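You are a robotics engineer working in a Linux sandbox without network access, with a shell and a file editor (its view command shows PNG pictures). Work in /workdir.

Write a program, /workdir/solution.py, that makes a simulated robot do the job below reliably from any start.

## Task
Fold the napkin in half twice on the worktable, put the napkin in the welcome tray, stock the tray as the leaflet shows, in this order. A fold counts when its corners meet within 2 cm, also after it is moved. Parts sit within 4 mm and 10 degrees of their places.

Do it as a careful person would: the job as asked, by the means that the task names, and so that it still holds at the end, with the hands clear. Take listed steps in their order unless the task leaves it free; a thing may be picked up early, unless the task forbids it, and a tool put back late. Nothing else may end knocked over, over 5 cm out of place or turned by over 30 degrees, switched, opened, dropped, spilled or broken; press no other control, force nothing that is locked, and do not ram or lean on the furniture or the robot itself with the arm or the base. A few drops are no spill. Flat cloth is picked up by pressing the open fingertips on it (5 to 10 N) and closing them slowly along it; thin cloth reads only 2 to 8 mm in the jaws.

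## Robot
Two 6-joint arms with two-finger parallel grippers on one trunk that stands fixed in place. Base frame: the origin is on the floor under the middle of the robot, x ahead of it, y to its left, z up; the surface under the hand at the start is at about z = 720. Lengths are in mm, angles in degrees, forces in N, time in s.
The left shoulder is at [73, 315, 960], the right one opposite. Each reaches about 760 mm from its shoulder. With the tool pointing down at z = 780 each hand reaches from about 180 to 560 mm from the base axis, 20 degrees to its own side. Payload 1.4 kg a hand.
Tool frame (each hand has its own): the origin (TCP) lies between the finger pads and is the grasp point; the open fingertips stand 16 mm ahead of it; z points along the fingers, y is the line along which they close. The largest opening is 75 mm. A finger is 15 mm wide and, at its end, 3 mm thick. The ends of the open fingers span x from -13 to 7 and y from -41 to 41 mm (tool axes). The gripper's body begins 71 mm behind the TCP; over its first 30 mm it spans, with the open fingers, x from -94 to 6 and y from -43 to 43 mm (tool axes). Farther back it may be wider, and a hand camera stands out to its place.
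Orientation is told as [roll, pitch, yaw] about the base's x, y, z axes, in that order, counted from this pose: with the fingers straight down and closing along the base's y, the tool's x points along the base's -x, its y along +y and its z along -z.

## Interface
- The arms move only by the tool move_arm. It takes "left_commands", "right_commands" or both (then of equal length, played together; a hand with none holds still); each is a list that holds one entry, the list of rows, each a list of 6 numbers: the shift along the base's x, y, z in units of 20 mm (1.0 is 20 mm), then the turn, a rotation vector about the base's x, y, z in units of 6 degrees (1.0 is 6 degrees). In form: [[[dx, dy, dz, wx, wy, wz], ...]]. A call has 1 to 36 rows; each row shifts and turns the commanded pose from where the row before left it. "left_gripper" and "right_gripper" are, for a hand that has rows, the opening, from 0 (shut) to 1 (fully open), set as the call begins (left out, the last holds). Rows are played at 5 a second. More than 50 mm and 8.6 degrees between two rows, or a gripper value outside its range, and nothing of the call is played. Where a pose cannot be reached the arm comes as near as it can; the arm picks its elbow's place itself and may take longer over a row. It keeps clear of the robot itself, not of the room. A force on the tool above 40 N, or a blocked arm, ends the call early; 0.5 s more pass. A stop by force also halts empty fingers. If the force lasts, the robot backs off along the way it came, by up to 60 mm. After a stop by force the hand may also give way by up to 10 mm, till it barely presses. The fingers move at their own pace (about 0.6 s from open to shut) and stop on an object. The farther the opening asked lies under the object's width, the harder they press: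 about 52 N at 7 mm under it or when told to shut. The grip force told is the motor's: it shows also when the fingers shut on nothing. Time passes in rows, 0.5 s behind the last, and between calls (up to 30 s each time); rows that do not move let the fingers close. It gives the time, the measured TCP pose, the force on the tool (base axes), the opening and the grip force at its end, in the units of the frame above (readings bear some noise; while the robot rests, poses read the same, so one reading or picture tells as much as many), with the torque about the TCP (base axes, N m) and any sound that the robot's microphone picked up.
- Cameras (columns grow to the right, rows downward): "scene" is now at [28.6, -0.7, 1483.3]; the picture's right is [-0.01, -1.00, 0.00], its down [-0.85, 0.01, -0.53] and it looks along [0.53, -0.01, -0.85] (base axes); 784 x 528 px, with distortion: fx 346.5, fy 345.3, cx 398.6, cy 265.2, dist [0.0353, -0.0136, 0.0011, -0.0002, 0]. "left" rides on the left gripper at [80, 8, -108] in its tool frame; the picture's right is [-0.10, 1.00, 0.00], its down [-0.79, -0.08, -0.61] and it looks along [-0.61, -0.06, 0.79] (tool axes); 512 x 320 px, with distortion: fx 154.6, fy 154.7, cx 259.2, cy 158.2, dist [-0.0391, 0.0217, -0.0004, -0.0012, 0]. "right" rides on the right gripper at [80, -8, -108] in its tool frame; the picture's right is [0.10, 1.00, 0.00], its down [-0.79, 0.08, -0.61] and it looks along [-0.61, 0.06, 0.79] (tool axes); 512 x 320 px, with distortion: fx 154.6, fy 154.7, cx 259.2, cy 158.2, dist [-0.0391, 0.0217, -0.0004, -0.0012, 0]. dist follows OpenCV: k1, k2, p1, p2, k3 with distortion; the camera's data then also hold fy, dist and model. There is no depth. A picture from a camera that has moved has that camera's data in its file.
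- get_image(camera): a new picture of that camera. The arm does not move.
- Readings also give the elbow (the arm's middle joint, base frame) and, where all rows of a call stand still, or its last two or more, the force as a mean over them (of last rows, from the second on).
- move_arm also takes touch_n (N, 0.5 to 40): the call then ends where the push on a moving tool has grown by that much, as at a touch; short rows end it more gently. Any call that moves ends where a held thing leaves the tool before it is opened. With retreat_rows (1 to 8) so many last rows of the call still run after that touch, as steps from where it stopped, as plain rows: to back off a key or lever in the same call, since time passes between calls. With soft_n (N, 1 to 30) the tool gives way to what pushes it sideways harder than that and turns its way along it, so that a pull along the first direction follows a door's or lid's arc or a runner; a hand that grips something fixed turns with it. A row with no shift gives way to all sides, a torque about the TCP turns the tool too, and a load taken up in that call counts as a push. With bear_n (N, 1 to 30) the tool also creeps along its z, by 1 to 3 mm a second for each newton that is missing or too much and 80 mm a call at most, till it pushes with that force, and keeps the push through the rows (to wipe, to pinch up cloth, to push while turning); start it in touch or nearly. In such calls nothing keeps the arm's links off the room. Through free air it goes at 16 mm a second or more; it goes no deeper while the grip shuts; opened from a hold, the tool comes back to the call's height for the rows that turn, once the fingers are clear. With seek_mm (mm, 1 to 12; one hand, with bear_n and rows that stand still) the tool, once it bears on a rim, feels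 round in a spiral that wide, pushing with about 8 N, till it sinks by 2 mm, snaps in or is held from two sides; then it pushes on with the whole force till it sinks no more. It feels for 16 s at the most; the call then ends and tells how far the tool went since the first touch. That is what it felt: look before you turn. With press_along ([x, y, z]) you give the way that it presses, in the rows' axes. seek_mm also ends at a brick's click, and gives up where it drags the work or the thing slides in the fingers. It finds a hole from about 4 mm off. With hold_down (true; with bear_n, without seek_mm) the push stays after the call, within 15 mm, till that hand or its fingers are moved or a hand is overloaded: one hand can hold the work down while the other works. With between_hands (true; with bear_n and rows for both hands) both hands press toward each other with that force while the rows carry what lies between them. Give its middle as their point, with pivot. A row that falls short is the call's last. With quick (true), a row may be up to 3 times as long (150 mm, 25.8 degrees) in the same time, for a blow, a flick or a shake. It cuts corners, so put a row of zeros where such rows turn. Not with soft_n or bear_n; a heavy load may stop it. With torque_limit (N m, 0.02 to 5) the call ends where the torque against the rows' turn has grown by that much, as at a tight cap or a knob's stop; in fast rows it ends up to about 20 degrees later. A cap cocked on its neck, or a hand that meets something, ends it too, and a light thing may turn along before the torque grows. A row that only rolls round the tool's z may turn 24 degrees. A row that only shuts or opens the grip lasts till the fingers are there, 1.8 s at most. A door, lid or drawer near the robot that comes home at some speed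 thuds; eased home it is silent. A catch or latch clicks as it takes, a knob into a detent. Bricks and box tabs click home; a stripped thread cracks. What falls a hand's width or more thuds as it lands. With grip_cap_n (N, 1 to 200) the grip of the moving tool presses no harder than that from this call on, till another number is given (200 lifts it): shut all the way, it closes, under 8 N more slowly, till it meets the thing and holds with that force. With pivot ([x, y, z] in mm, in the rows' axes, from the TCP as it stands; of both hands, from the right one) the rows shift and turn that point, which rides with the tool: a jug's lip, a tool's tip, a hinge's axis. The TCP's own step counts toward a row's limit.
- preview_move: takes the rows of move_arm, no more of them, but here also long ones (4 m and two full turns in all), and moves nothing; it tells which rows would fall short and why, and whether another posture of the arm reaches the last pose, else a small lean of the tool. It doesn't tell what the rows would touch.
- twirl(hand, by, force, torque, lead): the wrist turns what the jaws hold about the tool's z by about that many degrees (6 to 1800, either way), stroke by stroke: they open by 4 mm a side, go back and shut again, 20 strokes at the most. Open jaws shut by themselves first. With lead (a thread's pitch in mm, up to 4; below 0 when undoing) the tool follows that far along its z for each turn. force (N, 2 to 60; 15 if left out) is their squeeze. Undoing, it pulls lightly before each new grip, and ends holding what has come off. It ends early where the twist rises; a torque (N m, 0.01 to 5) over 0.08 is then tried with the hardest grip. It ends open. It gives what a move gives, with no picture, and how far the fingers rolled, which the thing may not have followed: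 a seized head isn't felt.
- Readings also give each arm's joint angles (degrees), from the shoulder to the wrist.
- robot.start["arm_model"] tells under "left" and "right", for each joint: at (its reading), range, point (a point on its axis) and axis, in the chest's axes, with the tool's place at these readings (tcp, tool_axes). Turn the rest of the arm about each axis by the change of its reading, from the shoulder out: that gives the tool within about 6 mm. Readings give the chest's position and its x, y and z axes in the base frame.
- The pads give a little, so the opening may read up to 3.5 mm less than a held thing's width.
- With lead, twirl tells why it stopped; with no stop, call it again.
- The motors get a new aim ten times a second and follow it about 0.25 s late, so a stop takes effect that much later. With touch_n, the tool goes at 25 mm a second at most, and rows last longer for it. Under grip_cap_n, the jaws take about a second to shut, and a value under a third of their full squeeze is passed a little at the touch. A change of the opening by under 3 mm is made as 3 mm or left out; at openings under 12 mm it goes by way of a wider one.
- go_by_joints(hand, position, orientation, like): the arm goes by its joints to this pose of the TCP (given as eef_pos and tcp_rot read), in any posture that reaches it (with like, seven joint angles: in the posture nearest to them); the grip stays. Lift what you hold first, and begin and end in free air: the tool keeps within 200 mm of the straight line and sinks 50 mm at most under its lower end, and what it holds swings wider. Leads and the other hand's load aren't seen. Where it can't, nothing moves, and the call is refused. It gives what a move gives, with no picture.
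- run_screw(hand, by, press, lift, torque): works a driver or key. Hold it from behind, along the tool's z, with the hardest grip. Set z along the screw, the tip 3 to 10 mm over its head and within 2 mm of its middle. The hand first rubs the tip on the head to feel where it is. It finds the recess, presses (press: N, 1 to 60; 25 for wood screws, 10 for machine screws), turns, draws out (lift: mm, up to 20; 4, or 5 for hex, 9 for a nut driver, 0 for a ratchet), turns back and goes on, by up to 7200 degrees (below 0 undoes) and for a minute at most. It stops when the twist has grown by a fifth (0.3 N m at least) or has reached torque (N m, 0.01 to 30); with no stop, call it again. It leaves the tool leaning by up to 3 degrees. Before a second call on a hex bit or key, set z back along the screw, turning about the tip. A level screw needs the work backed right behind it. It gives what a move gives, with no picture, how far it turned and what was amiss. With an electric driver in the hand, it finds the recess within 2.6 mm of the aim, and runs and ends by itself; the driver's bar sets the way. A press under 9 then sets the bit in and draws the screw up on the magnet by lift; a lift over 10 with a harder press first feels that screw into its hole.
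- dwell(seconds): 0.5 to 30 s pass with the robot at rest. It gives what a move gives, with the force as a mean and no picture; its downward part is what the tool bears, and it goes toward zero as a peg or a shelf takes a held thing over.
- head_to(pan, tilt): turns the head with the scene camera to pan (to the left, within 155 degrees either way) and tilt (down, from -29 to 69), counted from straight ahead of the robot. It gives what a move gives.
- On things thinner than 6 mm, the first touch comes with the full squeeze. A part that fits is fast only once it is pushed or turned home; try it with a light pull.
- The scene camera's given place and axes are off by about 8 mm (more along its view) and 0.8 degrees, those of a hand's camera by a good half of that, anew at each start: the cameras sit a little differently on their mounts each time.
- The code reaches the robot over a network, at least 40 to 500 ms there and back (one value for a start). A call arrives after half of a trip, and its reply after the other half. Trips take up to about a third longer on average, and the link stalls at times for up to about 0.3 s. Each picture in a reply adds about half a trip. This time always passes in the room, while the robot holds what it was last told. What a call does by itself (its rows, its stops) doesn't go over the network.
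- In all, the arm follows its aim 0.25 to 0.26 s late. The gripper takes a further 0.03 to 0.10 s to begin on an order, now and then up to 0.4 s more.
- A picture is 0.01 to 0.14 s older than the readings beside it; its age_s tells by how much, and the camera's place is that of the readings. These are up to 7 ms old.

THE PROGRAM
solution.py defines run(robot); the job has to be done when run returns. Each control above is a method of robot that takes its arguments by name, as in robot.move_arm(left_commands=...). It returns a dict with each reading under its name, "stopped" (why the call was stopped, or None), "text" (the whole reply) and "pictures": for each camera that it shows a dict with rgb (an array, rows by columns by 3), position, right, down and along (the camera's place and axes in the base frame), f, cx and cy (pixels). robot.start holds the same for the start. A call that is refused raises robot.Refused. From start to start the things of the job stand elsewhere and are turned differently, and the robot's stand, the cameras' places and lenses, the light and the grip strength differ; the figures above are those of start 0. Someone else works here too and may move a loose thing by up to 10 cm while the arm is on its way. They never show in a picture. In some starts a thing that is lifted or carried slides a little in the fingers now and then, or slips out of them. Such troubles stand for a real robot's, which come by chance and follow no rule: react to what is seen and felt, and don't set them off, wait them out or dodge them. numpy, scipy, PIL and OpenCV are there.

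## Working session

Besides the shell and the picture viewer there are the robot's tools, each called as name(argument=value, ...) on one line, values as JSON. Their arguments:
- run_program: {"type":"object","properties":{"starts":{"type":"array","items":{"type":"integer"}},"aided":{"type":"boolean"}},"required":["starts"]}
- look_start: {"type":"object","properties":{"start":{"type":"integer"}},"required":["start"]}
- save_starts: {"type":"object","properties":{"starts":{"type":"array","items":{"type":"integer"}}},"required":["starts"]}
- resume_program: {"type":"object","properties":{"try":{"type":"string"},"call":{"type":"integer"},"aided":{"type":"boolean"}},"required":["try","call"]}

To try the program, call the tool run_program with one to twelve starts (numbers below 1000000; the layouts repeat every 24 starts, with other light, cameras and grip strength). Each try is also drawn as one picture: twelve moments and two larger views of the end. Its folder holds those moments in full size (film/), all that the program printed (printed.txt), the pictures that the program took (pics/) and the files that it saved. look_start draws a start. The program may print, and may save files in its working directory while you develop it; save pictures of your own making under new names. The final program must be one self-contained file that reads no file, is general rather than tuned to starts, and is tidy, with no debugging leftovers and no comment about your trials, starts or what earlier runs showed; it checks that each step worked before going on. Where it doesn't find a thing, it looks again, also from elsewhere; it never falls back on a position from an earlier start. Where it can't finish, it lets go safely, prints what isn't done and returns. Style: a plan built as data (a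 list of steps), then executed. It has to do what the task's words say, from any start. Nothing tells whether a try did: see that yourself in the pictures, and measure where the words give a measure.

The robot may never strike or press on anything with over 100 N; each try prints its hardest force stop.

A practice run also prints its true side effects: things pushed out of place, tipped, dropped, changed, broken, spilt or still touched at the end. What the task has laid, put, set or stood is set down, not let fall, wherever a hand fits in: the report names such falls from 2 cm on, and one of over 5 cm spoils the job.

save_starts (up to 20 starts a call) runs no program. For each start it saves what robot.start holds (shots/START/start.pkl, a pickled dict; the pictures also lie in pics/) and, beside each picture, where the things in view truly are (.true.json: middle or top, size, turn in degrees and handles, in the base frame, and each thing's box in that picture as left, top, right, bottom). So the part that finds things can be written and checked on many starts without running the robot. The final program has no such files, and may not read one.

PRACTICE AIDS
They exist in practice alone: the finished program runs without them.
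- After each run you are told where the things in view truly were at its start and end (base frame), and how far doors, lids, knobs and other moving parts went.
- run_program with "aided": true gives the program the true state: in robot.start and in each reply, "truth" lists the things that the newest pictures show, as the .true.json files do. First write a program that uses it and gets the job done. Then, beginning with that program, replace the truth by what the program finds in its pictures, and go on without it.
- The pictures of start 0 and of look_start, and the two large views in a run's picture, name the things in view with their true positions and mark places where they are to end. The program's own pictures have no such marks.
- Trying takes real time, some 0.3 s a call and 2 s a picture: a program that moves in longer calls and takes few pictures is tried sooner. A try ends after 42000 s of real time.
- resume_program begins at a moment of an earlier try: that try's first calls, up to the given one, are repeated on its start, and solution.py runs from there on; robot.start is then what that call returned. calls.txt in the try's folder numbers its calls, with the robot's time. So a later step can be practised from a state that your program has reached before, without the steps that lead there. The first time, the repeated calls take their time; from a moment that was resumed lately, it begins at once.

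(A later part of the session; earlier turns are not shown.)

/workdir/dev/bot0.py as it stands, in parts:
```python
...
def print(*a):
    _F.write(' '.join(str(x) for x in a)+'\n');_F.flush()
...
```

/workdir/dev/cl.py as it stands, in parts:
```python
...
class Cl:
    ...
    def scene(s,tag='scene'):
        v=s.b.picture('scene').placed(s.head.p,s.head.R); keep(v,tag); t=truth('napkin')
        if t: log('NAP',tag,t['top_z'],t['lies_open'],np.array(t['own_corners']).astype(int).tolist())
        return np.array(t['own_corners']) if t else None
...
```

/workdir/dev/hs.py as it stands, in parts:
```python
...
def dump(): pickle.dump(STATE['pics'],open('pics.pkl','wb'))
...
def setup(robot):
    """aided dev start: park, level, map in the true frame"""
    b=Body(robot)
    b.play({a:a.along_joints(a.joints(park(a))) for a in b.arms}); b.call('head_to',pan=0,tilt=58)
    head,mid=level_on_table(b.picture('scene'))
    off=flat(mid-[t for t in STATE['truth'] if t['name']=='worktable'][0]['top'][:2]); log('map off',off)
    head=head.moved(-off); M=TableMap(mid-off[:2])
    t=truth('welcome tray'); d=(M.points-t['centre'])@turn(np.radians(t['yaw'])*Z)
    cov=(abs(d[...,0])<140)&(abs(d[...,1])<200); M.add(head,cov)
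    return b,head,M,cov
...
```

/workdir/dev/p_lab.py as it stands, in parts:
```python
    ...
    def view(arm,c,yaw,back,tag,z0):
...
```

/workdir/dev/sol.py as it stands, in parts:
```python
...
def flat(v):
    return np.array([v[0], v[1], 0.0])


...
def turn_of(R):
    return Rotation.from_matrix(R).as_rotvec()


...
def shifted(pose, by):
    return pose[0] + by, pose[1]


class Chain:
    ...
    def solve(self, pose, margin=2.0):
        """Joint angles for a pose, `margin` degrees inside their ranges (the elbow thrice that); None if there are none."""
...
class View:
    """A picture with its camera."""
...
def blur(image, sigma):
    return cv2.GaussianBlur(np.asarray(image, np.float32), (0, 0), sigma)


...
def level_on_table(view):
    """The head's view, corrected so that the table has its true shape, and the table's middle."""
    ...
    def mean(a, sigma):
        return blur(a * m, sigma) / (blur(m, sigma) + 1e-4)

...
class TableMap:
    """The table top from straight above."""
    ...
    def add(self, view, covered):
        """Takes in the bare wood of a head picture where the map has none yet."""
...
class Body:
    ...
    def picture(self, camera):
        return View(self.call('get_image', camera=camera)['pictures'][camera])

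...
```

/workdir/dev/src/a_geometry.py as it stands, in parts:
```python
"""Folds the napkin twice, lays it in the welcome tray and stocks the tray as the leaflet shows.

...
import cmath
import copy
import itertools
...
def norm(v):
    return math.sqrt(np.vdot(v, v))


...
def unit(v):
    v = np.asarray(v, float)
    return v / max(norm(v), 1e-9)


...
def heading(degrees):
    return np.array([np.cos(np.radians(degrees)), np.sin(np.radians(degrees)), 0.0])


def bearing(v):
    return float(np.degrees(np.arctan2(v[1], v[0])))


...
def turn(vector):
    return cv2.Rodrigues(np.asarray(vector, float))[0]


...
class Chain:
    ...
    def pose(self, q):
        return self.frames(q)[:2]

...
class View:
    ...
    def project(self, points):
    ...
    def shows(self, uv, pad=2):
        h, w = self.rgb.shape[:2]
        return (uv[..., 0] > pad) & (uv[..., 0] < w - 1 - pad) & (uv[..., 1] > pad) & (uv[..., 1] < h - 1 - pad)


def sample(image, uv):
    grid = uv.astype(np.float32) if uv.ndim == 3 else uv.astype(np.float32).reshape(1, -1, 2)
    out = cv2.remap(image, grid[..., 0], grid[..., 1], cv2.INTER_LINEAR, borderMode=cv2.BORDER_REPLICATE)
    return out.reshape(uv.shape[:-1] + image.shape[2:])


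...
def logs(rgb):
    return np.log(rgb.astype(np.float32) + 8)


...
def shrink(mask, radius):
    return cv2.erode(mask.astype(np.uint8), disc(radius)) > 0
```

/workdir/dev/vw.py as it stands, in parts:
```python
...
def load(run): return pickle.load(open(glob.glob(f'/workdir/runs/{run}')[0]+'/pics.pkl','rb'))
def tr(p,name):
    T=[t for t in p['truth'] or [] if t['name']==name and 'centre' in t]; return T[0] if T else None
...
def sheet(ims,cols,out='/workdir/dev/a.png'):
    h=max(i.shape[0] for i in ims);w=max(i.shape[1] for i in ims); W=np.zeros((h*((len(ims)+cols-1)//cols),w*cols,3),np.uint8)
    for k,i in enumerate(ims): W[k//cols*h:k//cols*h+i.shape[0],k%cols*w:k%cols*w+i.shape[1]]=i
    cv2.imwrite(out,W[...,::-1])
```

```bash
cd /workdir/dev; cp -r src src_old9; cat > src/e_models.py <<'E'
# ---------------------------------------------------------------- finding rigid things in pictures

# Colours against the table's wood: the logarithms of red over green, of green over blue and of the light,
# then how much each of them varies.
COLOURS = {
    'wood': (0.00, 0.00, 0.00, 0.05, 0.06, 0.30),
}
GROUND = {'wood': 0.8}


def tints(view, table):
    """A picture's colours against those of the table's wood in it."""
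    L = logs(view.rgb)
    tint = np.dstack([L[..., 0] - L[..., 1], L[..., 1] - L[..., 2], L[..., :2].mean(-1)])
    points = table.points[::4, ::4][table.known[::4, ::4]]
    uv = view.project(points)
    wood = sample(tint, uv[view.shows(uv) & ((points - view.p) @ view.R[:, 2] > 20)])
    return tint - np.median(wood[wood[:, 1] > 0.2], axis=0)


@dataclass
class Skin:
    """Samples of a surface: their points, their normals scaled by their areas, and their colours."""
    points: np.ndarray
    normals: np.ndarray
    colours: np.ndarray

    def __add__(self, other):
        return Skin(*(np.concatenate(two) for two in zip(vars(self).values(), vars(other).values())))


def patch(outline, origin, a, b, colour, step):
    """A flat polygon whose outline is given along the axes `a` and `b`."""
    outline = np.array(outline, np.float32)
    low, high = outline.min(0), outline.max(0)
    counts = np.ceil((high - low) / step)
    grid = [(i, j) for i, j in itertools.product(*(l + (np.arange(n) + 0.5) * (h - l) / n for l, h, n in zip(low, high, counts)))
            if cv2.pointPolygonTest(outline, (i, j), False) >= 0]
    area = cv2.contourArea(outline) / len(grid)
    return Skin(origin + np.array(grid) @ [a, b], np.tile(area * np.cross(a, b), (len(grid), 1)), np.full(len(grid), colour, object))


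def rectangle(left, right, low, high):
    return [(left, low), (right, low), (right, high), (left, high)]


def circle(radius, step):
    """Unit vectors round the z axis, a step apart at this radius."""
    a = np.linspace(0, 2 * np.pi, max(int(2 * np.pi * radius / step), 3), endpoint=False)
    return np.c_[np.cos(a), np.sin(a), 0 * a]


def strokes(corners, step):
    """Points on a closed chain of straight lines, and the lines' directions there."""
    lines = [(a + t * (b - a), unit(b - a)) for a, b in zip(corners, np.roll(corners, -1, axis=0))
             for n in [int(np.ceil(norm(b - a) / step))] for t in (np.arange(n) + 0.5) / n]
    return np.array(lines)


@dataclass(eq=False)
class Kind:
    """A part's shape above the middle of its foot: a turned profile of (height, radius, colour up to there),
    and perhaps a slab (outline in x and z, thickness, colour). Lying, its foot is at `rest` = (height, tilt)."""
    name: str
    profile: list
    rest: tuple
    slab: tuple = None

    @property
    def height(self):
        return max([self.profile[-1][0]] + [z for _, z in self.slab[0]] if self.slab else [self.profile[-1][0]])

    def radius(self, z):
        return np.interp(z, *np.array([(z, r) for z, r, _ in self.profile]).T, left=-1, right=-1)

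    def contains(self, points):
        inside = np.hypot(points[..., 0], points[..., 1]) < self.radius(points[..., 2]) - 0.3
        if self.slab:
            mask = cv2.fillPoly(np.zeros((400, 400), np.uint8), [np.round((np.array(self.slab[0]) + [50, 0]) * 4).astype(np.int32)], 1)
            cells = np.clip(np.round((points[..., ::2] + [50, 0]) * 4), 0, 399).astype(int)
            inside |= shrink(mask, 2)[cells[..., 1], cells[..., 0]] & (np.abs(points[..., 1]) < self.slab[1] / 2 - 0.3)
        return inside

    def unhidden(self, points, eye):
        ways = (eye - points) / np.linalg.norm(eye - points, axis=-1, keepdims=True)
        return ~self.contains(points + np.geomspace(1.5, 60, 14)[:, None, None] * ways).any(0)

    @functools.cache
    def whole_skin(self, step):
        pieces = []
        for (z0, r0, _), (z1, r1, colour) in itertools.pairwise(self.profile):
            long = math.hypot(z1 - z0, r1 - r0)
            n = max(round(long / step), 1)
            for t in (np.arange(n) + 0.5) / n:
                r = r0 + t * (r1 - r0)
                ways = circle(r, step)
                normals = ((z1 - z0) * ways - (r1 - r0) * Z) * 2 * np.pi * r / len(ways) / n
                pieces.append(Skin(r * ways + (z0 + t * (z1 - z0)) * Z, normals, np.full(len(ways), colour, object)))
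        if self.slab:
            outline, thick, colour = self.slab
            pieces += [patch(outline, -side * thick / 2 * Y, side * X, Z, colour, step) for side in (-1, 1)]
            for a, b in itertools.pairwise(np.array(outline + outline[:1]) @ [X, Z]):
                pieces.append(patch(rectangle(-thick / 2, thick / 2, 0, norm(b - a)), a, Y, unit(b - a), colour, step))
        return sum(pieces[1:], pieces[0])

    def skin(self, eye, step):
        """What is seen of it from a point."""
        whole = self.whole_skin(step)
        seen = (((eye - whole.points) * whole.normals).sum(1) > 0) & self.unhidden(whole.points, eye)
        return Skin(whole.points[seen], whole.normals[seen], whole.colours[seen])

    def edges(self, eye, step=2.0):
        """Points on the rims, borders and outlines that are seen from a point, and their directions."""
        edges = []
        for (z0, r0, below), (z1, r1, above) in itertools.pairwise(self.profile):
            ways = circle(r0, step)
            if r0 > 0 and (below != above or z0 == z1 or z0 == 0):
                edges += zip(r0 * ways + z0 * Z, np.cross(Z, ways))
            cosine = (r0 + (r1 - r0) / (z1 - z0) * (eye[2] - z0)) / math.hypot(*eye[:2]) if z1 > z0 + 3 else 1
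            for side in (-1, 1) if abs(cosine) < 1 else ():
                way = heading(bearing(eye) + side * np.degrees(np.arccos(cosine)))
                edges += list(strokes(np.array([r0 * way + z0 * Z, r1 * way + z1 * Z]), 2 * step / 1.01))
        for side in (-1, 1) if self.slab else ():
            edges += list(strokes(np.array(self.slab[0]) @ [X, Z] + side * self.slab[1] / 2 * Y, step))
        edges = np.array(edges)
        return edges[self.unhidden(edges[:, 0], eye)]


def jar(name, jam, lid):
    return Kind(name, [(0, 0, jam), (0, 19.5, jam), (13.5, 20, jam), (31, 20, 'label'), (36, 19.5, jam), (48, 20, lid), (48, 0, lid)], (20, 90))


LOBE = [(0, 26), (14, 38), (18.5, 44), (19, 51), (15.5, 57.5), (9, 60), (3, 58), (0, 55.5)]
FLASK = Kind('flask', [(0, 0, 'brown'), (0, 19.5, 'brown'), (29, 20, 'brown'), (66, 20, 'label'), (78, 20, 'brown'), (92, 8, 'brown'),
                       (112, 8, 'brown'), (112, 10, 'red'), (122, 10, 'red'), (122, 0, 'red')], (20, 90))
CRANBERRY = jar('cranberry jar', 'crimson', 'red')
APRICOT = jar('apricot jar', 'orange', 'orange')
HONEY = jar('honey jar', 'amber', 'yellow')
CUP = Kind('cup', [(0, 0, 'pewter'), (0, 14.5, 'pewter'), (44, 17.7, 'pewter'), (44, 0, 'hollow')], (14.5, 86))
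BELL = Kind('bell', [(0, 0, 'brass'), (0, 16, 'brass'), (24, 16, 'brass'), (40, 9.5, 'brass'), (40, 0, 'brass')], (16, 90),
            (rectangle(-8.5, 8.5, 40, 56), 6.0, 'green'))
HEART = Kind('heart', [(0, 0, 'peg'), (0, 11, 'peg'), (22, 11, 'peg'), (22, 0, 'peg')], (14.5, 99),
             (LOBE + [(-x, z) for x, z in LOBE[-2:0:-1]], 9.0, 'red'))
E
git -C /workdir status >/dev/null 2>&1; sed -i 's/^import copy$/import copy\nimport functools/' src/a_geometry.py; cat build.py; python build.py
cat > pv.py <<'E'
"""truth poses of parts and overlays"""
from vw import *
KN={'schnapps flask':FLASK,'cranberry jam jar':CRANBERRY,'apricot jam jar':APRICOT,'little honey jar':HONEY,'pewter cup':CUP,'souvenir cow bell':BELL,'wooden heart':HEART}
RUNS=[192,193,195,196,197,202,206,207,208,210,214,215]
def tposes(t):
    k=KN[t['name']]; c=np.array(t['centre'],float); out=[]
    for s in ((1,-1) if t['tilt']>45 else (1,)):
        R=turn(np.radians(t['yaw'])*Z)@turn(np.radians(s*t['tilt'])*X); out.append((c-R[:,2]*k.height/2,R))
    return out
def table_of(P):
    p=[p for p in P if p['tag']=='scene' and p.get('about')=='survey'][0]
    M=TableMap(np.array([t for t in p['truth'] if t['name']=='worktable'][0]['top'][:2])); t=tr(p,'welcome tray')
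    d=(M.points-t['centre'])@turn(np.radians(t['yaw'])*Z); M.add(p['view'],(abs(d[...,0])<122)&(abs(d[...,1])<186)); return M,p
def over(v,kind,pose,size=200,span=None,label='',more=()):
    c=pose[0]+pose[1][:,2]*getattr(kind,'height',0)/2; u=v.project(c); span=span or int(v.K[0,0]*max(85,kind.height*1.2)/((c-v.p)@v.R[:,2])); span+=span%2==0
    im=cv2.resize(cv2.getRectSubPix(v.rgb,(span,span),(float(u[0]),float(u[1]))),(size,size),interpolation=cv2.INTER_CUBIC)
    for ps,col in [(pose,(0,255,255))]+[(m,(0,0,255)) for m in more]:
        E=kind.edges((v.p-ps[0])@ps[1])
        for q in (v.project(ps[0]+E[:,0]@ps[1].T)-u)*size/span+(size-1)/2:
            if 0<=q[0]<size-1 and 0<=q[1]<size-1: im[int(q[1]+.5),int(q[0]+.5)]=col
    cv2.putText(im,label,(2,11),0,.4,(0,60,0),1); return im
E
cat > t86.py <<'E'
from pv import *
ims=[]
for r in RUNS[:4]:
  for p in load(f'040_start{r}'):
    a=p.get('about')
    if a not in KN: continue
    T=[t for t in p['truth'] if t['name']==a and 'centre' in t]
    if not T: continue
    t=min(T,key=lambda t:norm(np.array(t['centre'])-p['pose'][0]))
    ims.append(over(p['view'],KN[a],tposes(t)[0],190,label=f"{r} {t['tilt']}"))
sheet(ims,8)
E
python t86.py
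```

```text
import glob,sys
src='\n\n'.join(open(f).read() for f in sorted(glob.glob('/workdir/dev/src/*.py')))
open('/workdir/dev/sol.py','w').write(src)
if 'final' in sys.argv: open('/workdir/solution.py','w').write(src)
```

View /workdir/dev/a.png

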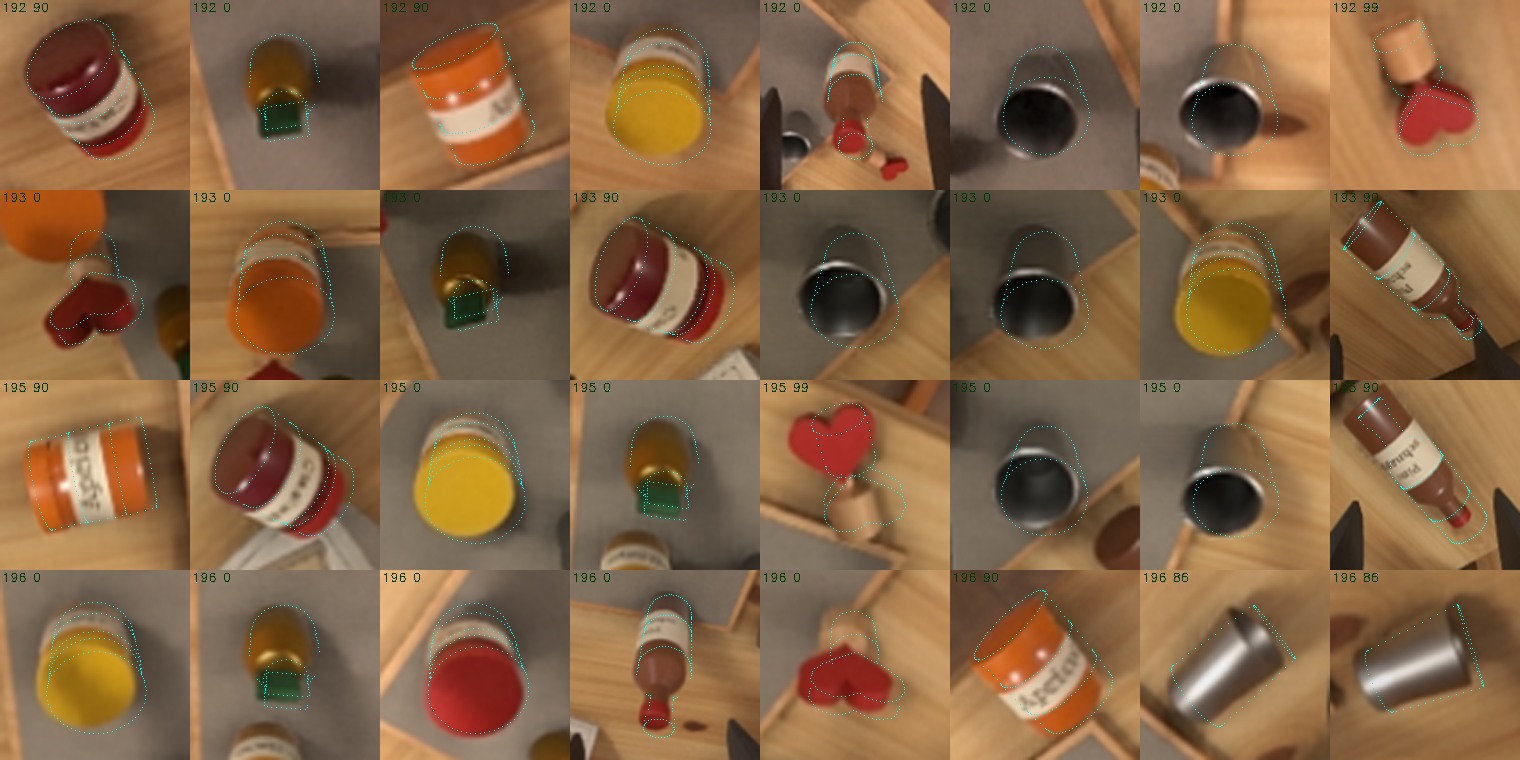

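```bash
cd /workdir/dev; cat >> src/e_models.py <<'E'


def nudged(pose, step):
    return pose[0] + step[:3], turn(step[3:]) @ pose[1]


def fit_edges(view, edges, pose, spread, axes=np.eye(3), reaches=(4, 3, 2.5, 2, 1.5, 1.5), hidden_by=None):
    """Moves a thing till its edges lie on those of a picture. `spread` is how far it may be from `pose`, in mm and
    degrees along and about `axes`. Returns the pose and the share of the edges that are found."""
    image, frame = blur(view.rgb, 0.6), np.kron(np.eye(2), axes)
    scale, step = np.r_[spread[:3], np.radians(spread[3:])], np.zeros(6)

    def pixels(step, points=edges[:, 0]):
        p, R = nudged(pose, frame @ (step * scale))
        return view.project(p + points @ R.T)

    for reach in reaches:
        uv = pixels(step)
        along = pixels(step, edges[:, 0] + edges[:, 1]) - uv
        long = np.linalg.norm(along, axis=1)
        across = along[:, ::-1] * [1, -1] / long[:, None]
        s = np.arange(-reach - 1, reach + 1.1, 0.25)
        colours = np.mean([sample(image, (uv + k * along / long[:, None])[:, None] + s[:, None] * across[:, None]) for k in (-1, 0, 1)], axis=0)
        slope = np.gradient(colours, 0.25, axis=1)
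        slope = np.linalg.norm(slope - 0.6 * slope.mean(-1, keepdims=True), axis=-1)
        slope = ndimage.gaussian_filter1d(slope, 1.5, axis=1) / np.sqrt(colours.mean((1, 2)) + 20)[:, None]
        peaks = (slope >= ndimage.maximum_filter1d(slope, 5, axis=1)) * (np.abs(s) <= reach)
        best = (peaks * np.sqrt(slope) * np.exp(-(s / reach) ** 2)).argmax(1).clip(1, len(s) - 2)
        a, b, c = (slope[np.arange(len(uv)), best + k] for k in (-1, 0, 1))
        gap = s[best] + 0.125 * np.clip((c - a) / np.maximum(2 * b - a - c, 1e-6), -1, 1)
        usable = view.shows(uv, 4) & (True if hidden_by is None else sample(hidden_by, uv) < 0.5)
        clear = np.clip(b / 0.4 - 0.25, 0, 1) * peaks.any(1) * usable
        J = np.array([((pixels(step + 0.01 * d) - uv) * across).sum(1) / 0.01 for d in np.eye(6)]).T
        change = np.zeros(6)
        for _ in range(4):
            w = clear * long / (1 + ((gap - J @ change) / (0.3 * reach)) ** 2)
            change = np.linalg.solve(J.T * w @ J + np.eye(6), J.T @ (w * gap) - step)
        step += change
    found = (clear * long * (np.abs(gap - J @ change) < 0.7)).sum() / max((long * usable).sum(), 1)
    return nudged(pose, frame @ (step * scale)), found
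E
python build.py; cat > t87.py <<'E'
from pv import *
import itertools
D=[];ims=[]
for r in RUNS:
  P=load(f'040_start{r}'); M,S=table_of(P)
  for p in P:
    a=p.get('about')
    if a not in KN: continue
    T=[t for t in p['truth'] if t['name']==a and 'centre' in t]
    if not T: continue
    t=min(T,key=lambda t:norm(np.array(t['centre'])-p['pose'][0])); k=KN[a]; v=p['view']; best=[]
    for ps in tposes(t):
      for dx,dy in itertools.product((-3,0,3),(-3,0,3,6)):
        q=shifted(ps,np.array([dx,dy,0.])); E=k.edges((v.p-q[0])@q[1])
        best.append(fit_edges(v,E,q,np.array([5,5,.3,.3,.3,3]))+(ps,))
    q,f,ps=max(best,key=lambda b:b[1]); D.append(dict(r=r,kind=k.name,a=a,v=v,pose=q,true=ps,f=f,t=t,tint=tints(v,M)))
    ims.append(over(v,k,q,126,label=f"{r} {f:.2f}"))
  print(r,[(d['pose'][0]-d['true'][0])[:2].round().astype(int).tolist() for d in D if d['r']==r])
pickle.dump(D,open('fits.pkl','wb'))
o=np.argsort([d['kind'] for d in D],kind='stable'); sheet([ims[i] for i in o],12)
E
python t87.py
```

```text
192 [[-1, -2], [-1, -2], [2, -3], [-2, -4], [1, -4], [1, -4], [0, -5], [0, -6]]
193 [[1, -4], [2, -4], [2, -5], [-1, -2], [0, -6], [2, -5], [-1, -6], [-2, -6]]
195 [[3, -3], [0, -3], [1, -5], [1, -3], [2, -5], [1, -4], [2, -5], [1, -6]]
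196 [[-2, -4], [3, -3], [1, -4], [-3, -4], [0, -6], [1, -5], [0, -6], [-3, -5]]
197 [[1, 0], [-2, -2], [1, 0], [0, -4], [0, -5], [2, -6], [1, -7], [0, -5]]
202 [[1, -3], [-2, -4], [-1, -4], [-4, -6], [1, -4], [-1, -3], [1, -6], [-3, -4]]
206 [[1, -3], [4, -3], [2, -3], [5, -4], [4, -3], [4, -5], [-6, -4], [1, -5]]
207 [[1, -2], [-2, -2], [-3, -2], [1, -2], [0, -6], [-1, -4], [-1, -5], [-4, -4]]
208 [[4, -4], [0, -4], [1, -5], [2, -3], [3, -6], [1, -3], [2, -6], [0, -6]]
210 [[3, -3], [2, -4], [1, -3], [-1, -4], [3, -3], [3, -4], [0, -5], [3, -4]]
214 [[0, -4], [7, 0], [4, -6], [-1, -3], [-1, -6], [-1, -5], [0, -4], [5, 0]]
215 [[4, 6], [0, -3], [-1, -3], [1, -2], [3, -5], [0, -5], [-1, -6], [0, -5]]
```

View /workdir/dev/a.png

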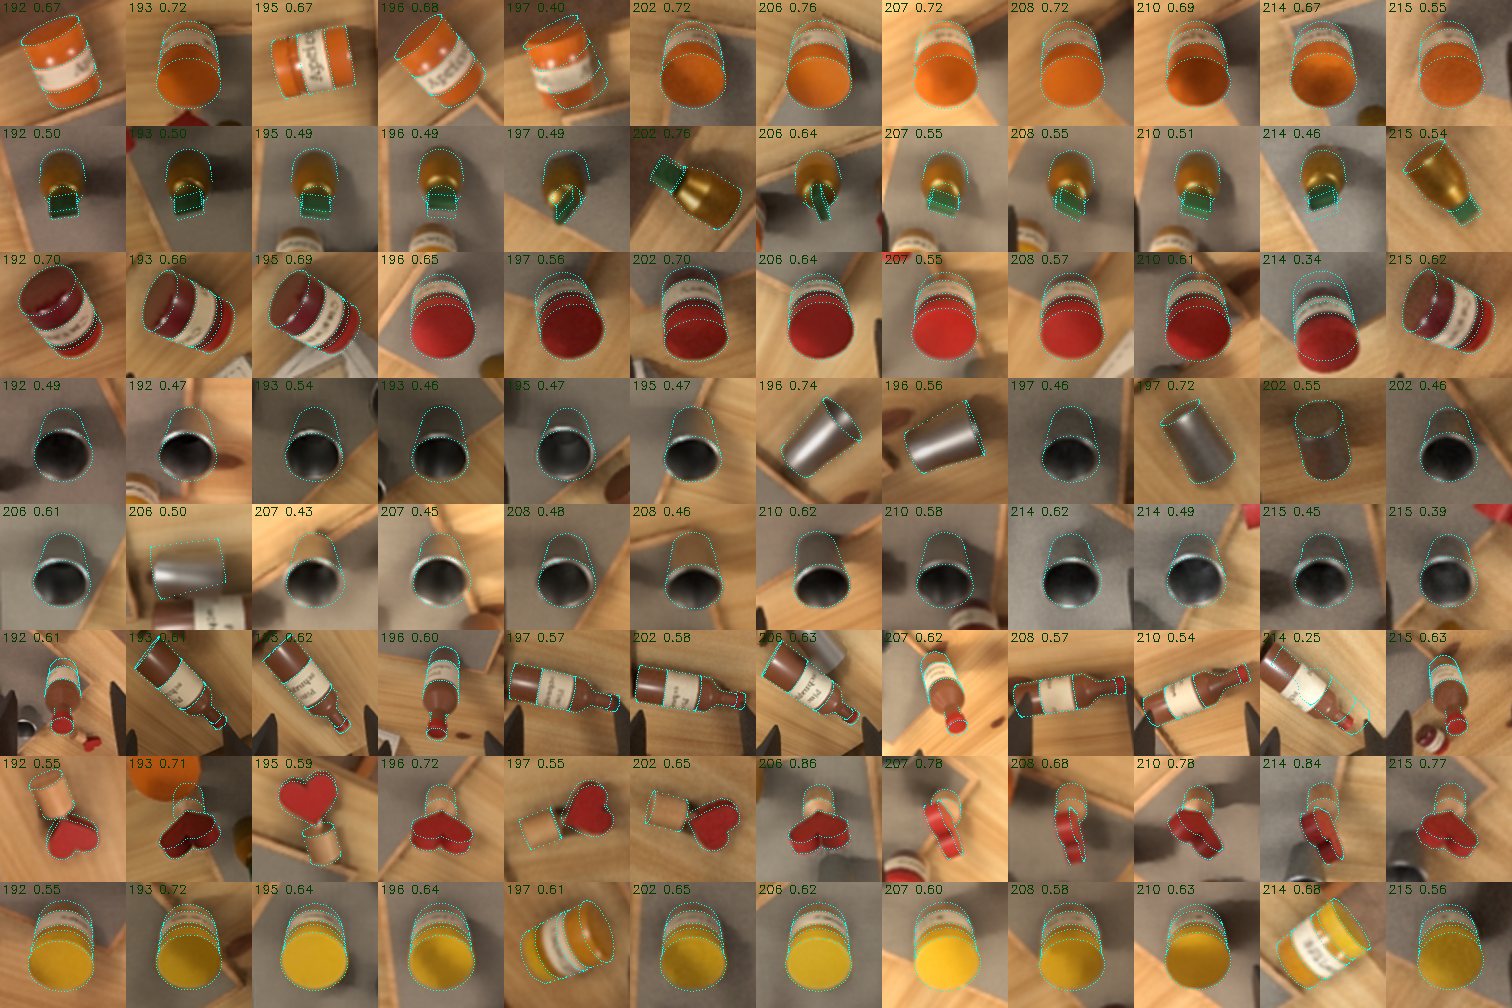

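```bash
cd /workdir/dev; cat > t88.py <<'E'
from pv import *
D=pickle.load(open('fits.pkl','rb'))
S={};H={}
def add(S,k,v,pose,tint):
    sk=k.skin((v.p-pose[0])@pose[1],1.5); P=pose[0]+sk.points@pose[1].T; N=sk.normals@pose[1].T
    w=(N*(v.p-P)).sum(1)/np.linalg.norm(v.p-P,axis=1); keep=np.random.rand(len(w))<w/2.5
    c=sample(tint,v.project(P[keep]))
    for n in set(sk.colours[keep]): S.setdefault(n+'/'+k.name[:4],[]).append(c[sk.colours[keep]==n])
E_=[]
for d in D:
    if d['f']>.42: add(S,KN[d['a']],d['v'],d['pose'],d['tint'])
for r in RUNS:
    P=load(f'040_start{r}'); M,p=table_of(P); v=p['view']; T=tints(v,M)
    for d in D:
        if d['r']==r and d['f']>.42:
            k=KN[d['a']]; q,f=fit_edges(v,k.edges((v.p-d['pose'][0])@d['pose'][1]),d['pose'],np.array([3,3,.3,.3,.3,1]),reaches=(1.5,1.5,1.5))
            add(H,k,v,q,T); E_.append(np.r_[d['true'][0][:2],(q[0]-d['true'][0])[:2],(d['pose'][0]-d['true'][0])[:2]])
np.set_printoptions(precision=2,suppress=True)
for n in sorted(S):
    o=n.ljust(13)
    for Q in (S,H):
        c=np.concatenate(Q[n]); m=np.median(c,0); o+=f" | {m} sd {(np.percentile(c,84,0)-np.percentile(c,16,0))/2} btw {np.std([np.median(x,0) for x in Q[n] if len(x)],0)}"
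    print(o)
E_=np.array(E_); A=np.c_[np.ones(len(E_)),(E_[:,:2]-[660,0])/100]
for j in range(2,6): c=np.linalg.lstsq(A,E_[:,j],rcond=None)[0]; print(c,(E_[:,j]-A@c).std())
E
python t88.py
```

```text
amber/hone    | [ 0.01  0.11 -0.21] sd [0.1  0.44 0.24] btw [0.05 0.22 0.18] | [ 0.02  0.1  -0.3 ] sd [0.06 0.32 0.22] btw [0.03 0.17 0.15]
brass/bell    | [ 0.08  0.44 -0.61] sd [0.12 0.38 0.23] btw [0.04 0.1  0.14] | [ 0.08  0.42 -0.6 ] sd [0.12 0.35 0.18] btw [0.04 0.12 0.08]
brown/flas    | [ 0.18 -0.05 -0.42] sd [0.1  0.11 0.15] btw [0.02 0.02 0.08] | [ 0.18 -0.05 -0.56] sd [0.07 0.1  0.15] btw [0.01 0.02 0.04]
crimson/cran  | [ 0.27 -0.14 -0.63] sd [0.27 0.13 0.21] btw [0.15 0.06 0.07] | [ 0.33 -0.15 -0.78] sd [0.26 0.12 0.26] btw [0.13 0.04 0.15]
green/bell    | [-0.52  0.07 -0.87] sd [0.24 0.13 0.32] btw [0.08 0.06 0.18] | [-0.42  0.01 -0.66] sd [0.18 0.14 0.21] btw [0.1  0.04 0.08]
hollow/cup    | [-0.19 -0.31 -1.15] sd [0.05 0.05 0.61] btw [0.04 0.04 0.25] | [-0.19 -0.32 -0.96] sd [0.07 0.09 0.45] btw [0.06 0.06 0.09]
label/apri    | [-0.07 -0.17 -0.01] sd [0.09 0.08 0.22] btw [0.05 0.05 0.15] | [-0.04 -0.17  0.03] sd [0.1  0.09 0.19] btw [0.06 0.06 0.14]
label/cran    | [-0.12 -0.2   0.01] sd [0.05 0.05 0.26] btw [0.03 0.03 0.2 ] | [-0.1  -0.26 -0.01] sd [0.06 0.04 0.19] btw [0.02 0.01 0.11]
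label/flas    | [-0.17 -0.24  0.23] sd [0.05 0.05 0.21] btw [0.03 0.03 0.12] | [-0.15 -0.26  0.12] sd [0.05 0.05 0.17] btw [0.02 0.01 0.06]
label/hone    | [-0.12 -0.18 -0.05] sd [0.05 0.07 0.23] btw [0.02 0.03 0.18] | [-0.11 -0.19 -0.04] sd [0.04 0.07 0.17] btw [0.01 0.02 0.11]
orange/apri   | [ 0.42  0.59 -0.26] sd [0.14 0.35 0.19] btw [0.03 0.11 0.14] | [ 0.36  0.46 -0.12] sd [0.12 0.3  0.1 ] btw [0.02 0.09 0.05]
peg/hear      | [ 0.04 -0.03 -0.14] sd [0.05 0.06 0.24] btw [0.02 0.03 0.16] | [ 0.04 -0.06 -0.16] sd [0.04 0.07 0.18] btw [0.02 0.03 0.1 ]
pewter/cup    | [-0.14 -0.24 -0.48] sd [0.09 0.13 0.23] btw [0.06 0.08 0.15] | [-0.15 -0.27 -0.61] sd [0.07 0.1  0.21] btw [0.05 0.06 0.14]
red/cran      | [ 0.95 -0.18 -0.69] sd [0.22 0.09 0.25] btw [0.09 0.07 0.18] | [ 0.88 -0.24 -0.55] sd [0.23 0.12 0.1 ] btw [0.15 0.11 0.05]
red/flas      | [ 0.69 -0.11 -0.56] sd [0.34 0.12 0.16] btw [0.2  0.04 0.06] | [ 0.6  -0.05 -0.56] sd [0.26 0.13 0.18] btw [0.13 0.05 0.11]
red/hear      | [ 0.8  -0.19 -0.56] sd [0.25 0.13 0.24] btw [0.12 0.07 0.18] | [ 0.75 -0.19 -0.52] sd [0.23 0.13 0.14] btw [0.11 0.05 0.09]
yellow/hone   | [ 0.02  0.96 -0.02] sd [0.04 0.28 0.17] btw [0.04 0.16 0.15] | [-0.01  0.81  0.08] sd [0.04 0.27 0.11] btw [0.05 0.11 0.12]
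[-3.53 -1.42  0.35] 1.1514430630676822
[-0.93 -0.16 -1.05] 1.365602618378649
[-2.36 -1.34  0.05] 1.321089429649617
[-1.31 -0.09 -0.92] 1.4704920674787876
```

```bash
cd /workdir/dev; ls ../runs/074_start722/pics | head -5; cat > t89.py <<'E'
from vw import *
import json
out=[]
def pic(f):
    j=json.load(open(f[:-4]+'.json')); j['rgb']=cv2.imread(f)[...,::-1].copy(); return j
for r in sorted(glob.glob('/workdir/runs/0[4-7]*_start*')):
    if int(r.split('/')[-1][:3]) not in (40,74,60,61,62,63,64,65,66,67,68,69,70,71,72,73): continue
    F=sorted(glob.glob(r+'/pics/*scene.png'))
    if len(F)<3 or 'resum' in open(r+'/solution.py').read(): continue
    j=pic(F[1] if F[0].split('/')[-1].startswith('000') else F[0])
    try:
        v=View(j); w,mid=level_on_table(v)
    except Exception as e: print(r,repr(e)[:80]); continue
    n=int(r.split('start')[-1])%24; T=json.load(open(f'/workdir/shots/{n}/pics/000_scene.true.json')); T=T if isinstance(T,list) else T['things']
    t=[t for t in T if t['name']=='worktable'][0]['top'][:2]
    out.append(np.r_[w.p-v.p,np.degrees(turn_of(w.R@v.R.T)),mid-t])
out=np.array(out); np.set_printoptions(precision=2,suppress=True); print(len(out),out.mean(0),out.std(0))
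E
python t89.py | tail -5
```

```text
000_left.json
000_left.png
000_right.json
000_right.png
000_scene.json
48 [  0.    -0.   -10.78  -0.21   0.    -0.04  -6.68   1.4 ] [0.   0.   8.61 0.52 0.43 0.42 6.77 5.86]
```

```bash
cd /workdir/dev; cat > t90.py <<'E'
from vw import *
ims=[]
for r,i in ((192,16),(196,15),(206,14),(210,16)):
    p=load(f'040_start{r}')[i]; ims.append(cv2.resize(p['view'].rgb,None,fx=1.5,fy=1.5,interpolation=cv2.INTER_CUBIC))
sheet(ims,2)
E
python t90.py
```

```text
(no output)
```

View /workdir/dev/a.png

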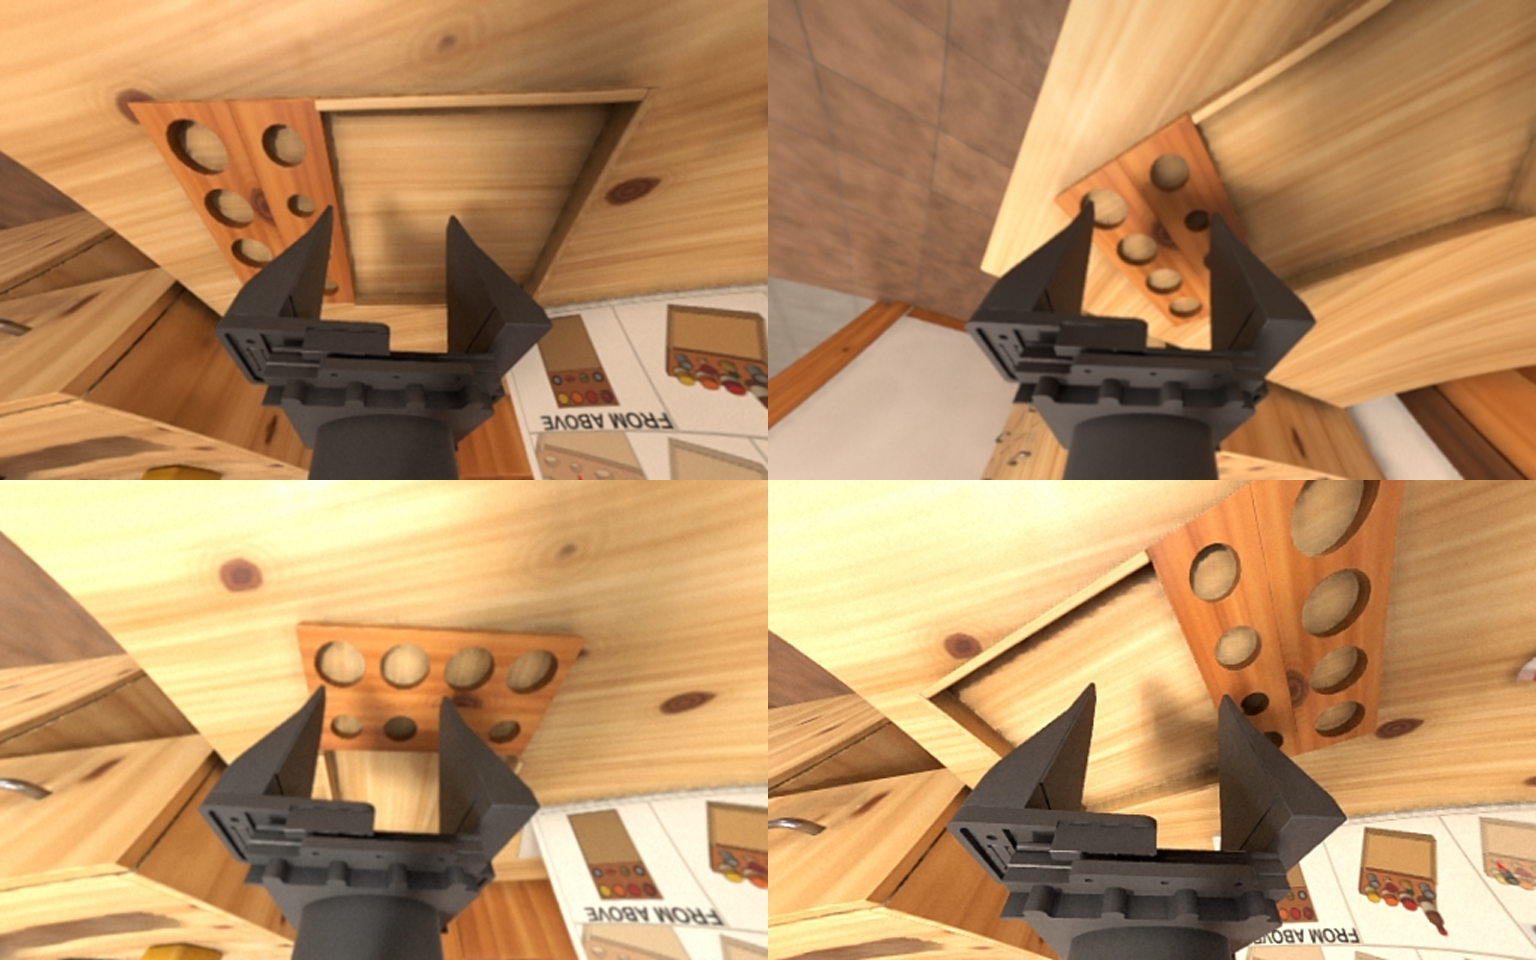

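```bash
cd /workdir/dev; cat > t91.py <<'E'
from vw import *
ims=[]
for r,i,c in ((192,16,(388,258)),(206,14,(420,272)),(210,16,(458,272)),(192,16,(475,245))):
    p=load(f'040_start{r}')[i]; ims.append(cv2.resize(cv2.getRectSubPix(p['view'].rgb,(70,46),c),None,fx=10,fy=10,interpolation=cv2.INTER_LANCZOS4)[::-1,::-1])
sheet(ims,2)
E
python t91.py
```

```text
(no output)
```

View /workdir/dev/a.png

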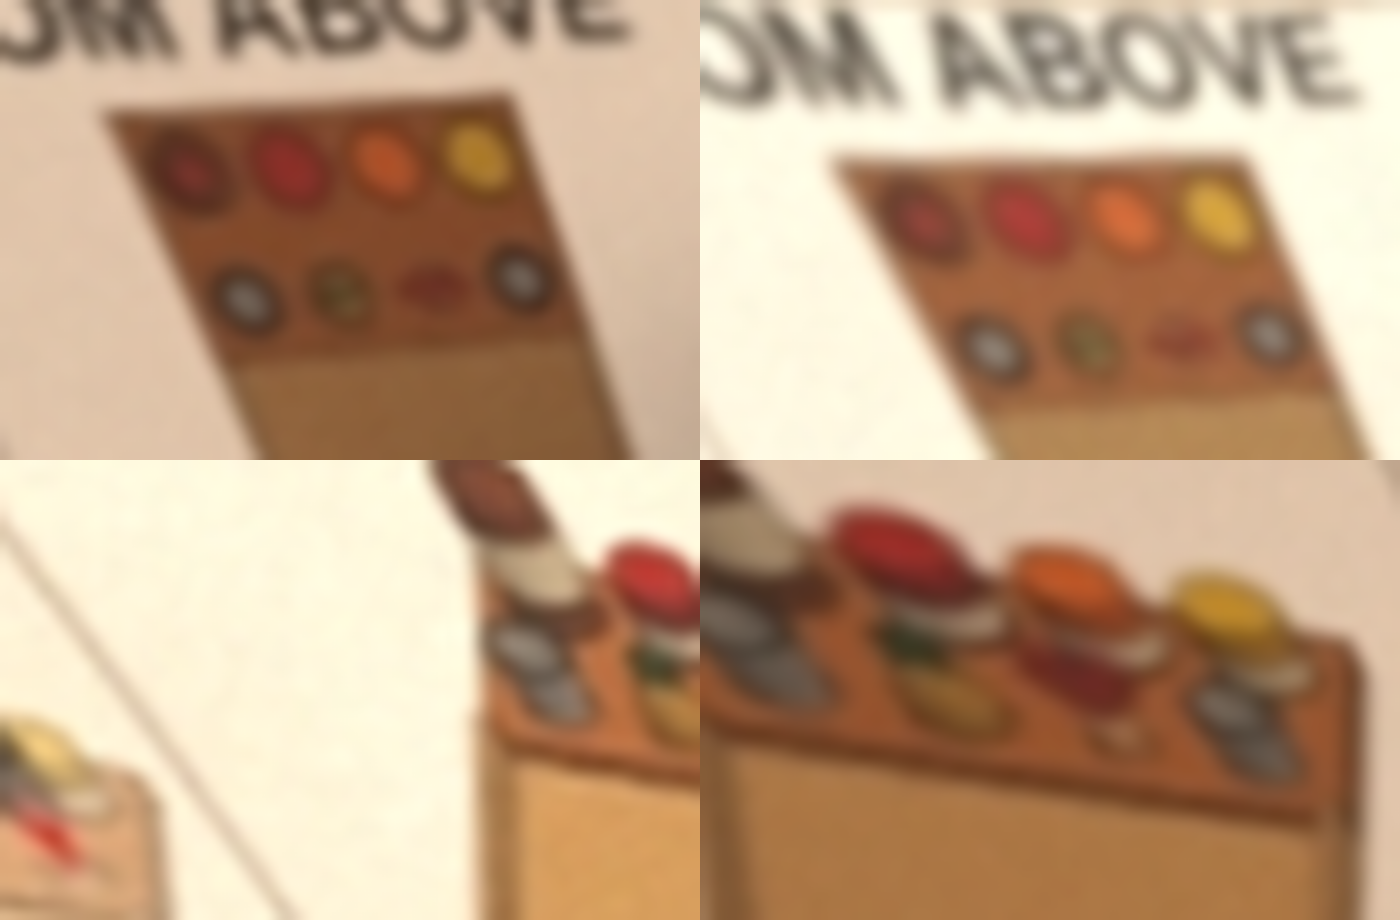

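```bash
cd /workdir/dev; cat > t92.py <<'E'
from pv import *
np.set_printoptions(precision=2,suppress=True)
S={}
for r in RUNS:
    P=load(f'040_start{r}'); M,p=table_of(P); v=p['view']; T=tints(v,M)
    t=tr(p,'welcome tray'); A=turn(np.radians(t['yaw'])*Z); c=np.array(t['centre'])
    g=np.array([(x,y,0) for x in range(-100,101,5) for y in (105,110,115)]); S.setdefault('rack',[]).append(sample(T,v.project(flat(c)+g@A.T+738*Z)))
    g=np.array([(x,y,0) for x in range(-80,81,8) for y in range(-140,20,8)]); S.setdefault('bed',[]).append(sample(T,v.project(flat(c)+g@A.T+726*Z)))
    t=tr(p,'pantry board'); A=turn(np.radians(t['yaw'])*Z); c=np.array(t['centre'])
    g=np.array([(x,y,0) for x in range(-70,71,8) for y in range(-130,131,8)]); S.setdefault('board',[]).append(sample(T,v.project(flat(c)+g@A.T+729*Z)))
    S.setdefault('wood',[]).append(sample(T,v.project(M.points[::6,::6][M.known[::6,::6]])))
    S.setdefault('paper',[]).append(T[140:175,375:430].reshape(-1,3))
for n in S:
    c=np.concatenate(S[n]); print(n,np.median(c,0),(np.percentile(c,84,0)-np.percentile(c,16,0))/2,np.std([np.median(x,0) for x in S[n]],0))
p=[p for p in load('040_start197') if p.get('about')=='survey'][0]; v=p['view']; t=tr(p,'welcome tray leaflet'); print(t)
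im=cv2.resize(v.rgb,None,fx=3,fy=3,interpolation=cv2.INTER_CUBIC); A=turn(np.radians(t['yaw'])*Z); c=flat(t['centre'])
for y in (-96,-60,-20,0,20,60,96):
  for z in (720,985):
    for x in (-210,210):
        q=(v.project(c+A@[x,y,z])*3+1).astype(int); cv2.circle(im,tuple(map(int,q)),2,(0,0,255),-1); cv2.putText(im,str(y),(int(q[0])+4,int(q[1])),0,.35,(0,0,255))
sheet([im[200:750,850:1650]],1)
E
python t92.py
```

```text
Traceback (most recent call last):
  File "/workdir/dev/t92.py", line 9, in <module>
    t=tr(p,'pantry board'); A=turn(np.radians(t['yaw'])*Z); c=np.array(t['centre'])
                                              ~^^^^^^^
TypeError: 'NoneType' object is not subscriptable
```

View /workdir/dev/a.png

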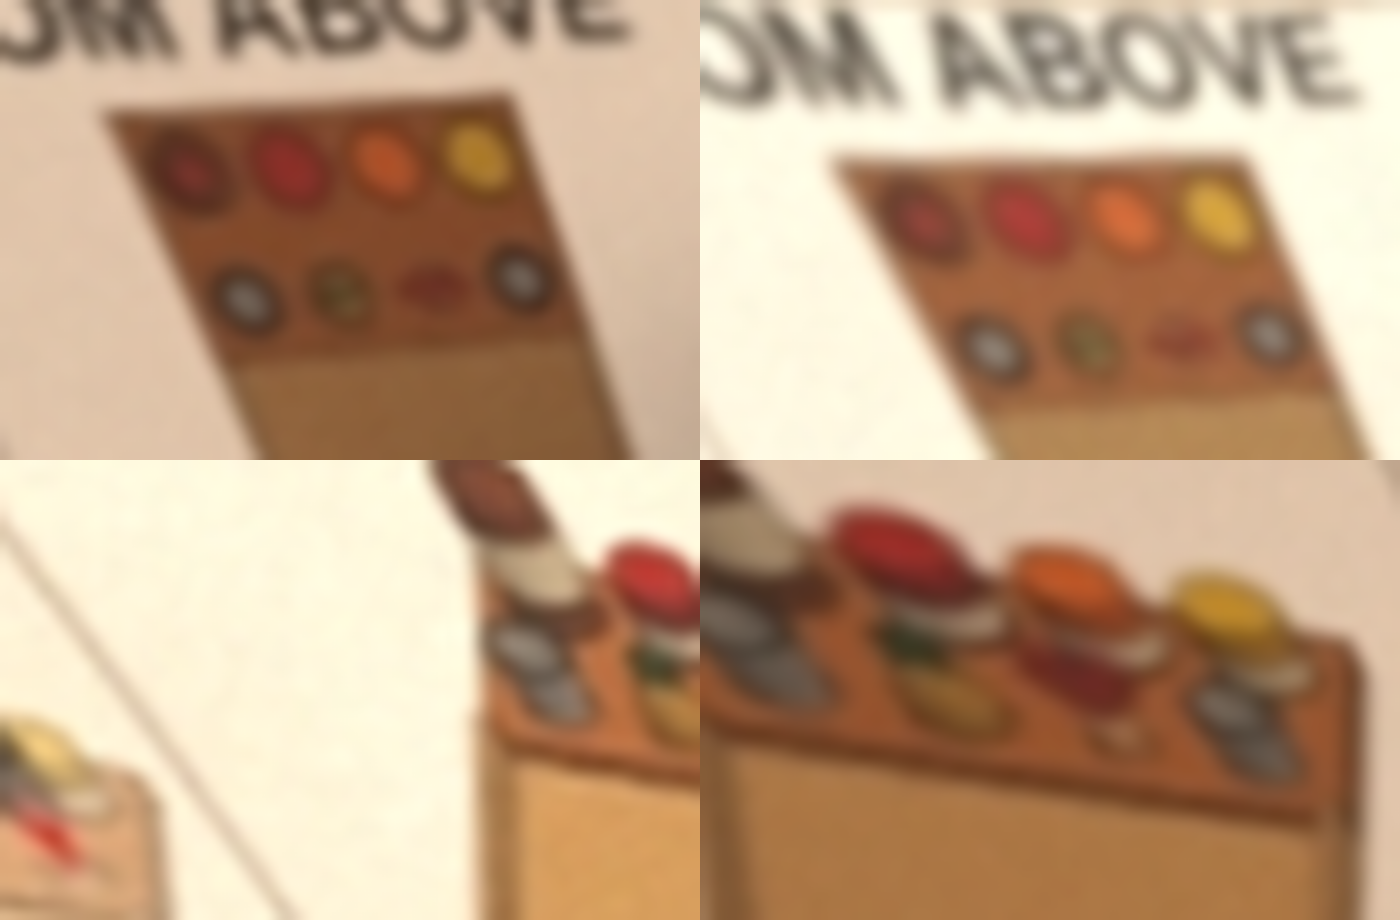

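```bash
cd /workdir/dev; cat >> pv.py <<'E'
import json
_ALL={}
def layout(n):
    """union of the true things of a layout over all saved pictures"""
    n%=24
    if n not in _ALL:
        out=[]
        for f in sorted(glob.glob('/workdir/shots/*/pics/000_*.true.json')):
            if int(f.split('/')[3])%24!=n: continue
            T=json.load(open(f)); T=T if isinstance(T,list) else T['things']
            for t in T:
                if not any(o['name']==t['name'] and o.get('centre')==t.get('centre') for o in out): out.append(t)
        _ALL[n]=out
    return _ALL[n]
def tl(n,name):
    T=[t for t in layout(n) if t['name']==name and 'centre' in t]; return T[0] if T else None
def pic(f):
    j=json.load(open(f[:-4]+'.json')); j['rgb']=cv2.imread(f)[...,::-1].copy(); return j
E
python - <<'E'
import sys; sys.path.insert(0,'/workdir/dev')
from pv import *
print([(n,len([t for t in layout(n) if t['name'] in KN]),bool(tl(n,'pantry board')),bool(tl(n,'welcome tray leaflet'))) for n in range(24)])
E
sed -i "s/t=tr(p,'pantry board');/t=tl(r,'pantry board') or tl(0,'pantry board');/; s/t=tr(p,'welcome tray leaflet')/t=tl(5,'welcome tray leaflet')/" t92.py; python t92.py
```

```text
[(0, 8, True, False), (1, 8, True, False), (2, 8, True, False), (3, 8, True, False), (4, 8, True, False), (5, 8, True, True), (6, 8, True, False), (7, 8, True, False), (8, 8, True, False), (9, 8, True, False), (10, 8, True, False), (11, 8, True, False), (12, 8, True, False), (13, 8, True, False), (14, 8, True, False), (15, 8, True, False), (16, 8, True, True), (17, 8, True, False), (18, 8, True, False), (19, 8, True, False), (20, 8, True, False), (21, 8, True, False), (22, 8, True, False), (23, 8, True, False)]
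rack [ 0.21  0.17 -0.13] [0.03 0.05 0.13] [0.01 0.01 0.07]
bed [-0.04 -0.04  0.16] [0.03 0.04 0.07] [0.02 0.02 0.05]
board [-0.16 -0.28 -0.26] [0.03 0.03 0.14] [0.01 0.01 0.04]
wood [ 0.  0. -0.] [0.04 0.04 0.15] [0. 0. 0.]
paper [-0.18 -0.31  0.17] [0.08 0.08 0.19] [0.02 0.02 0.07]
{'name': 'welcome tray leaflet', 'centre': [721.0, -66.0, 853.0], 'size': [420.0, 193.0, 265.0], 'yaw': -89.0, 'tilt': 0, 'foot_top_z': [720.0, 985.0], 'box': [-162, 205, 158, 388]}
```

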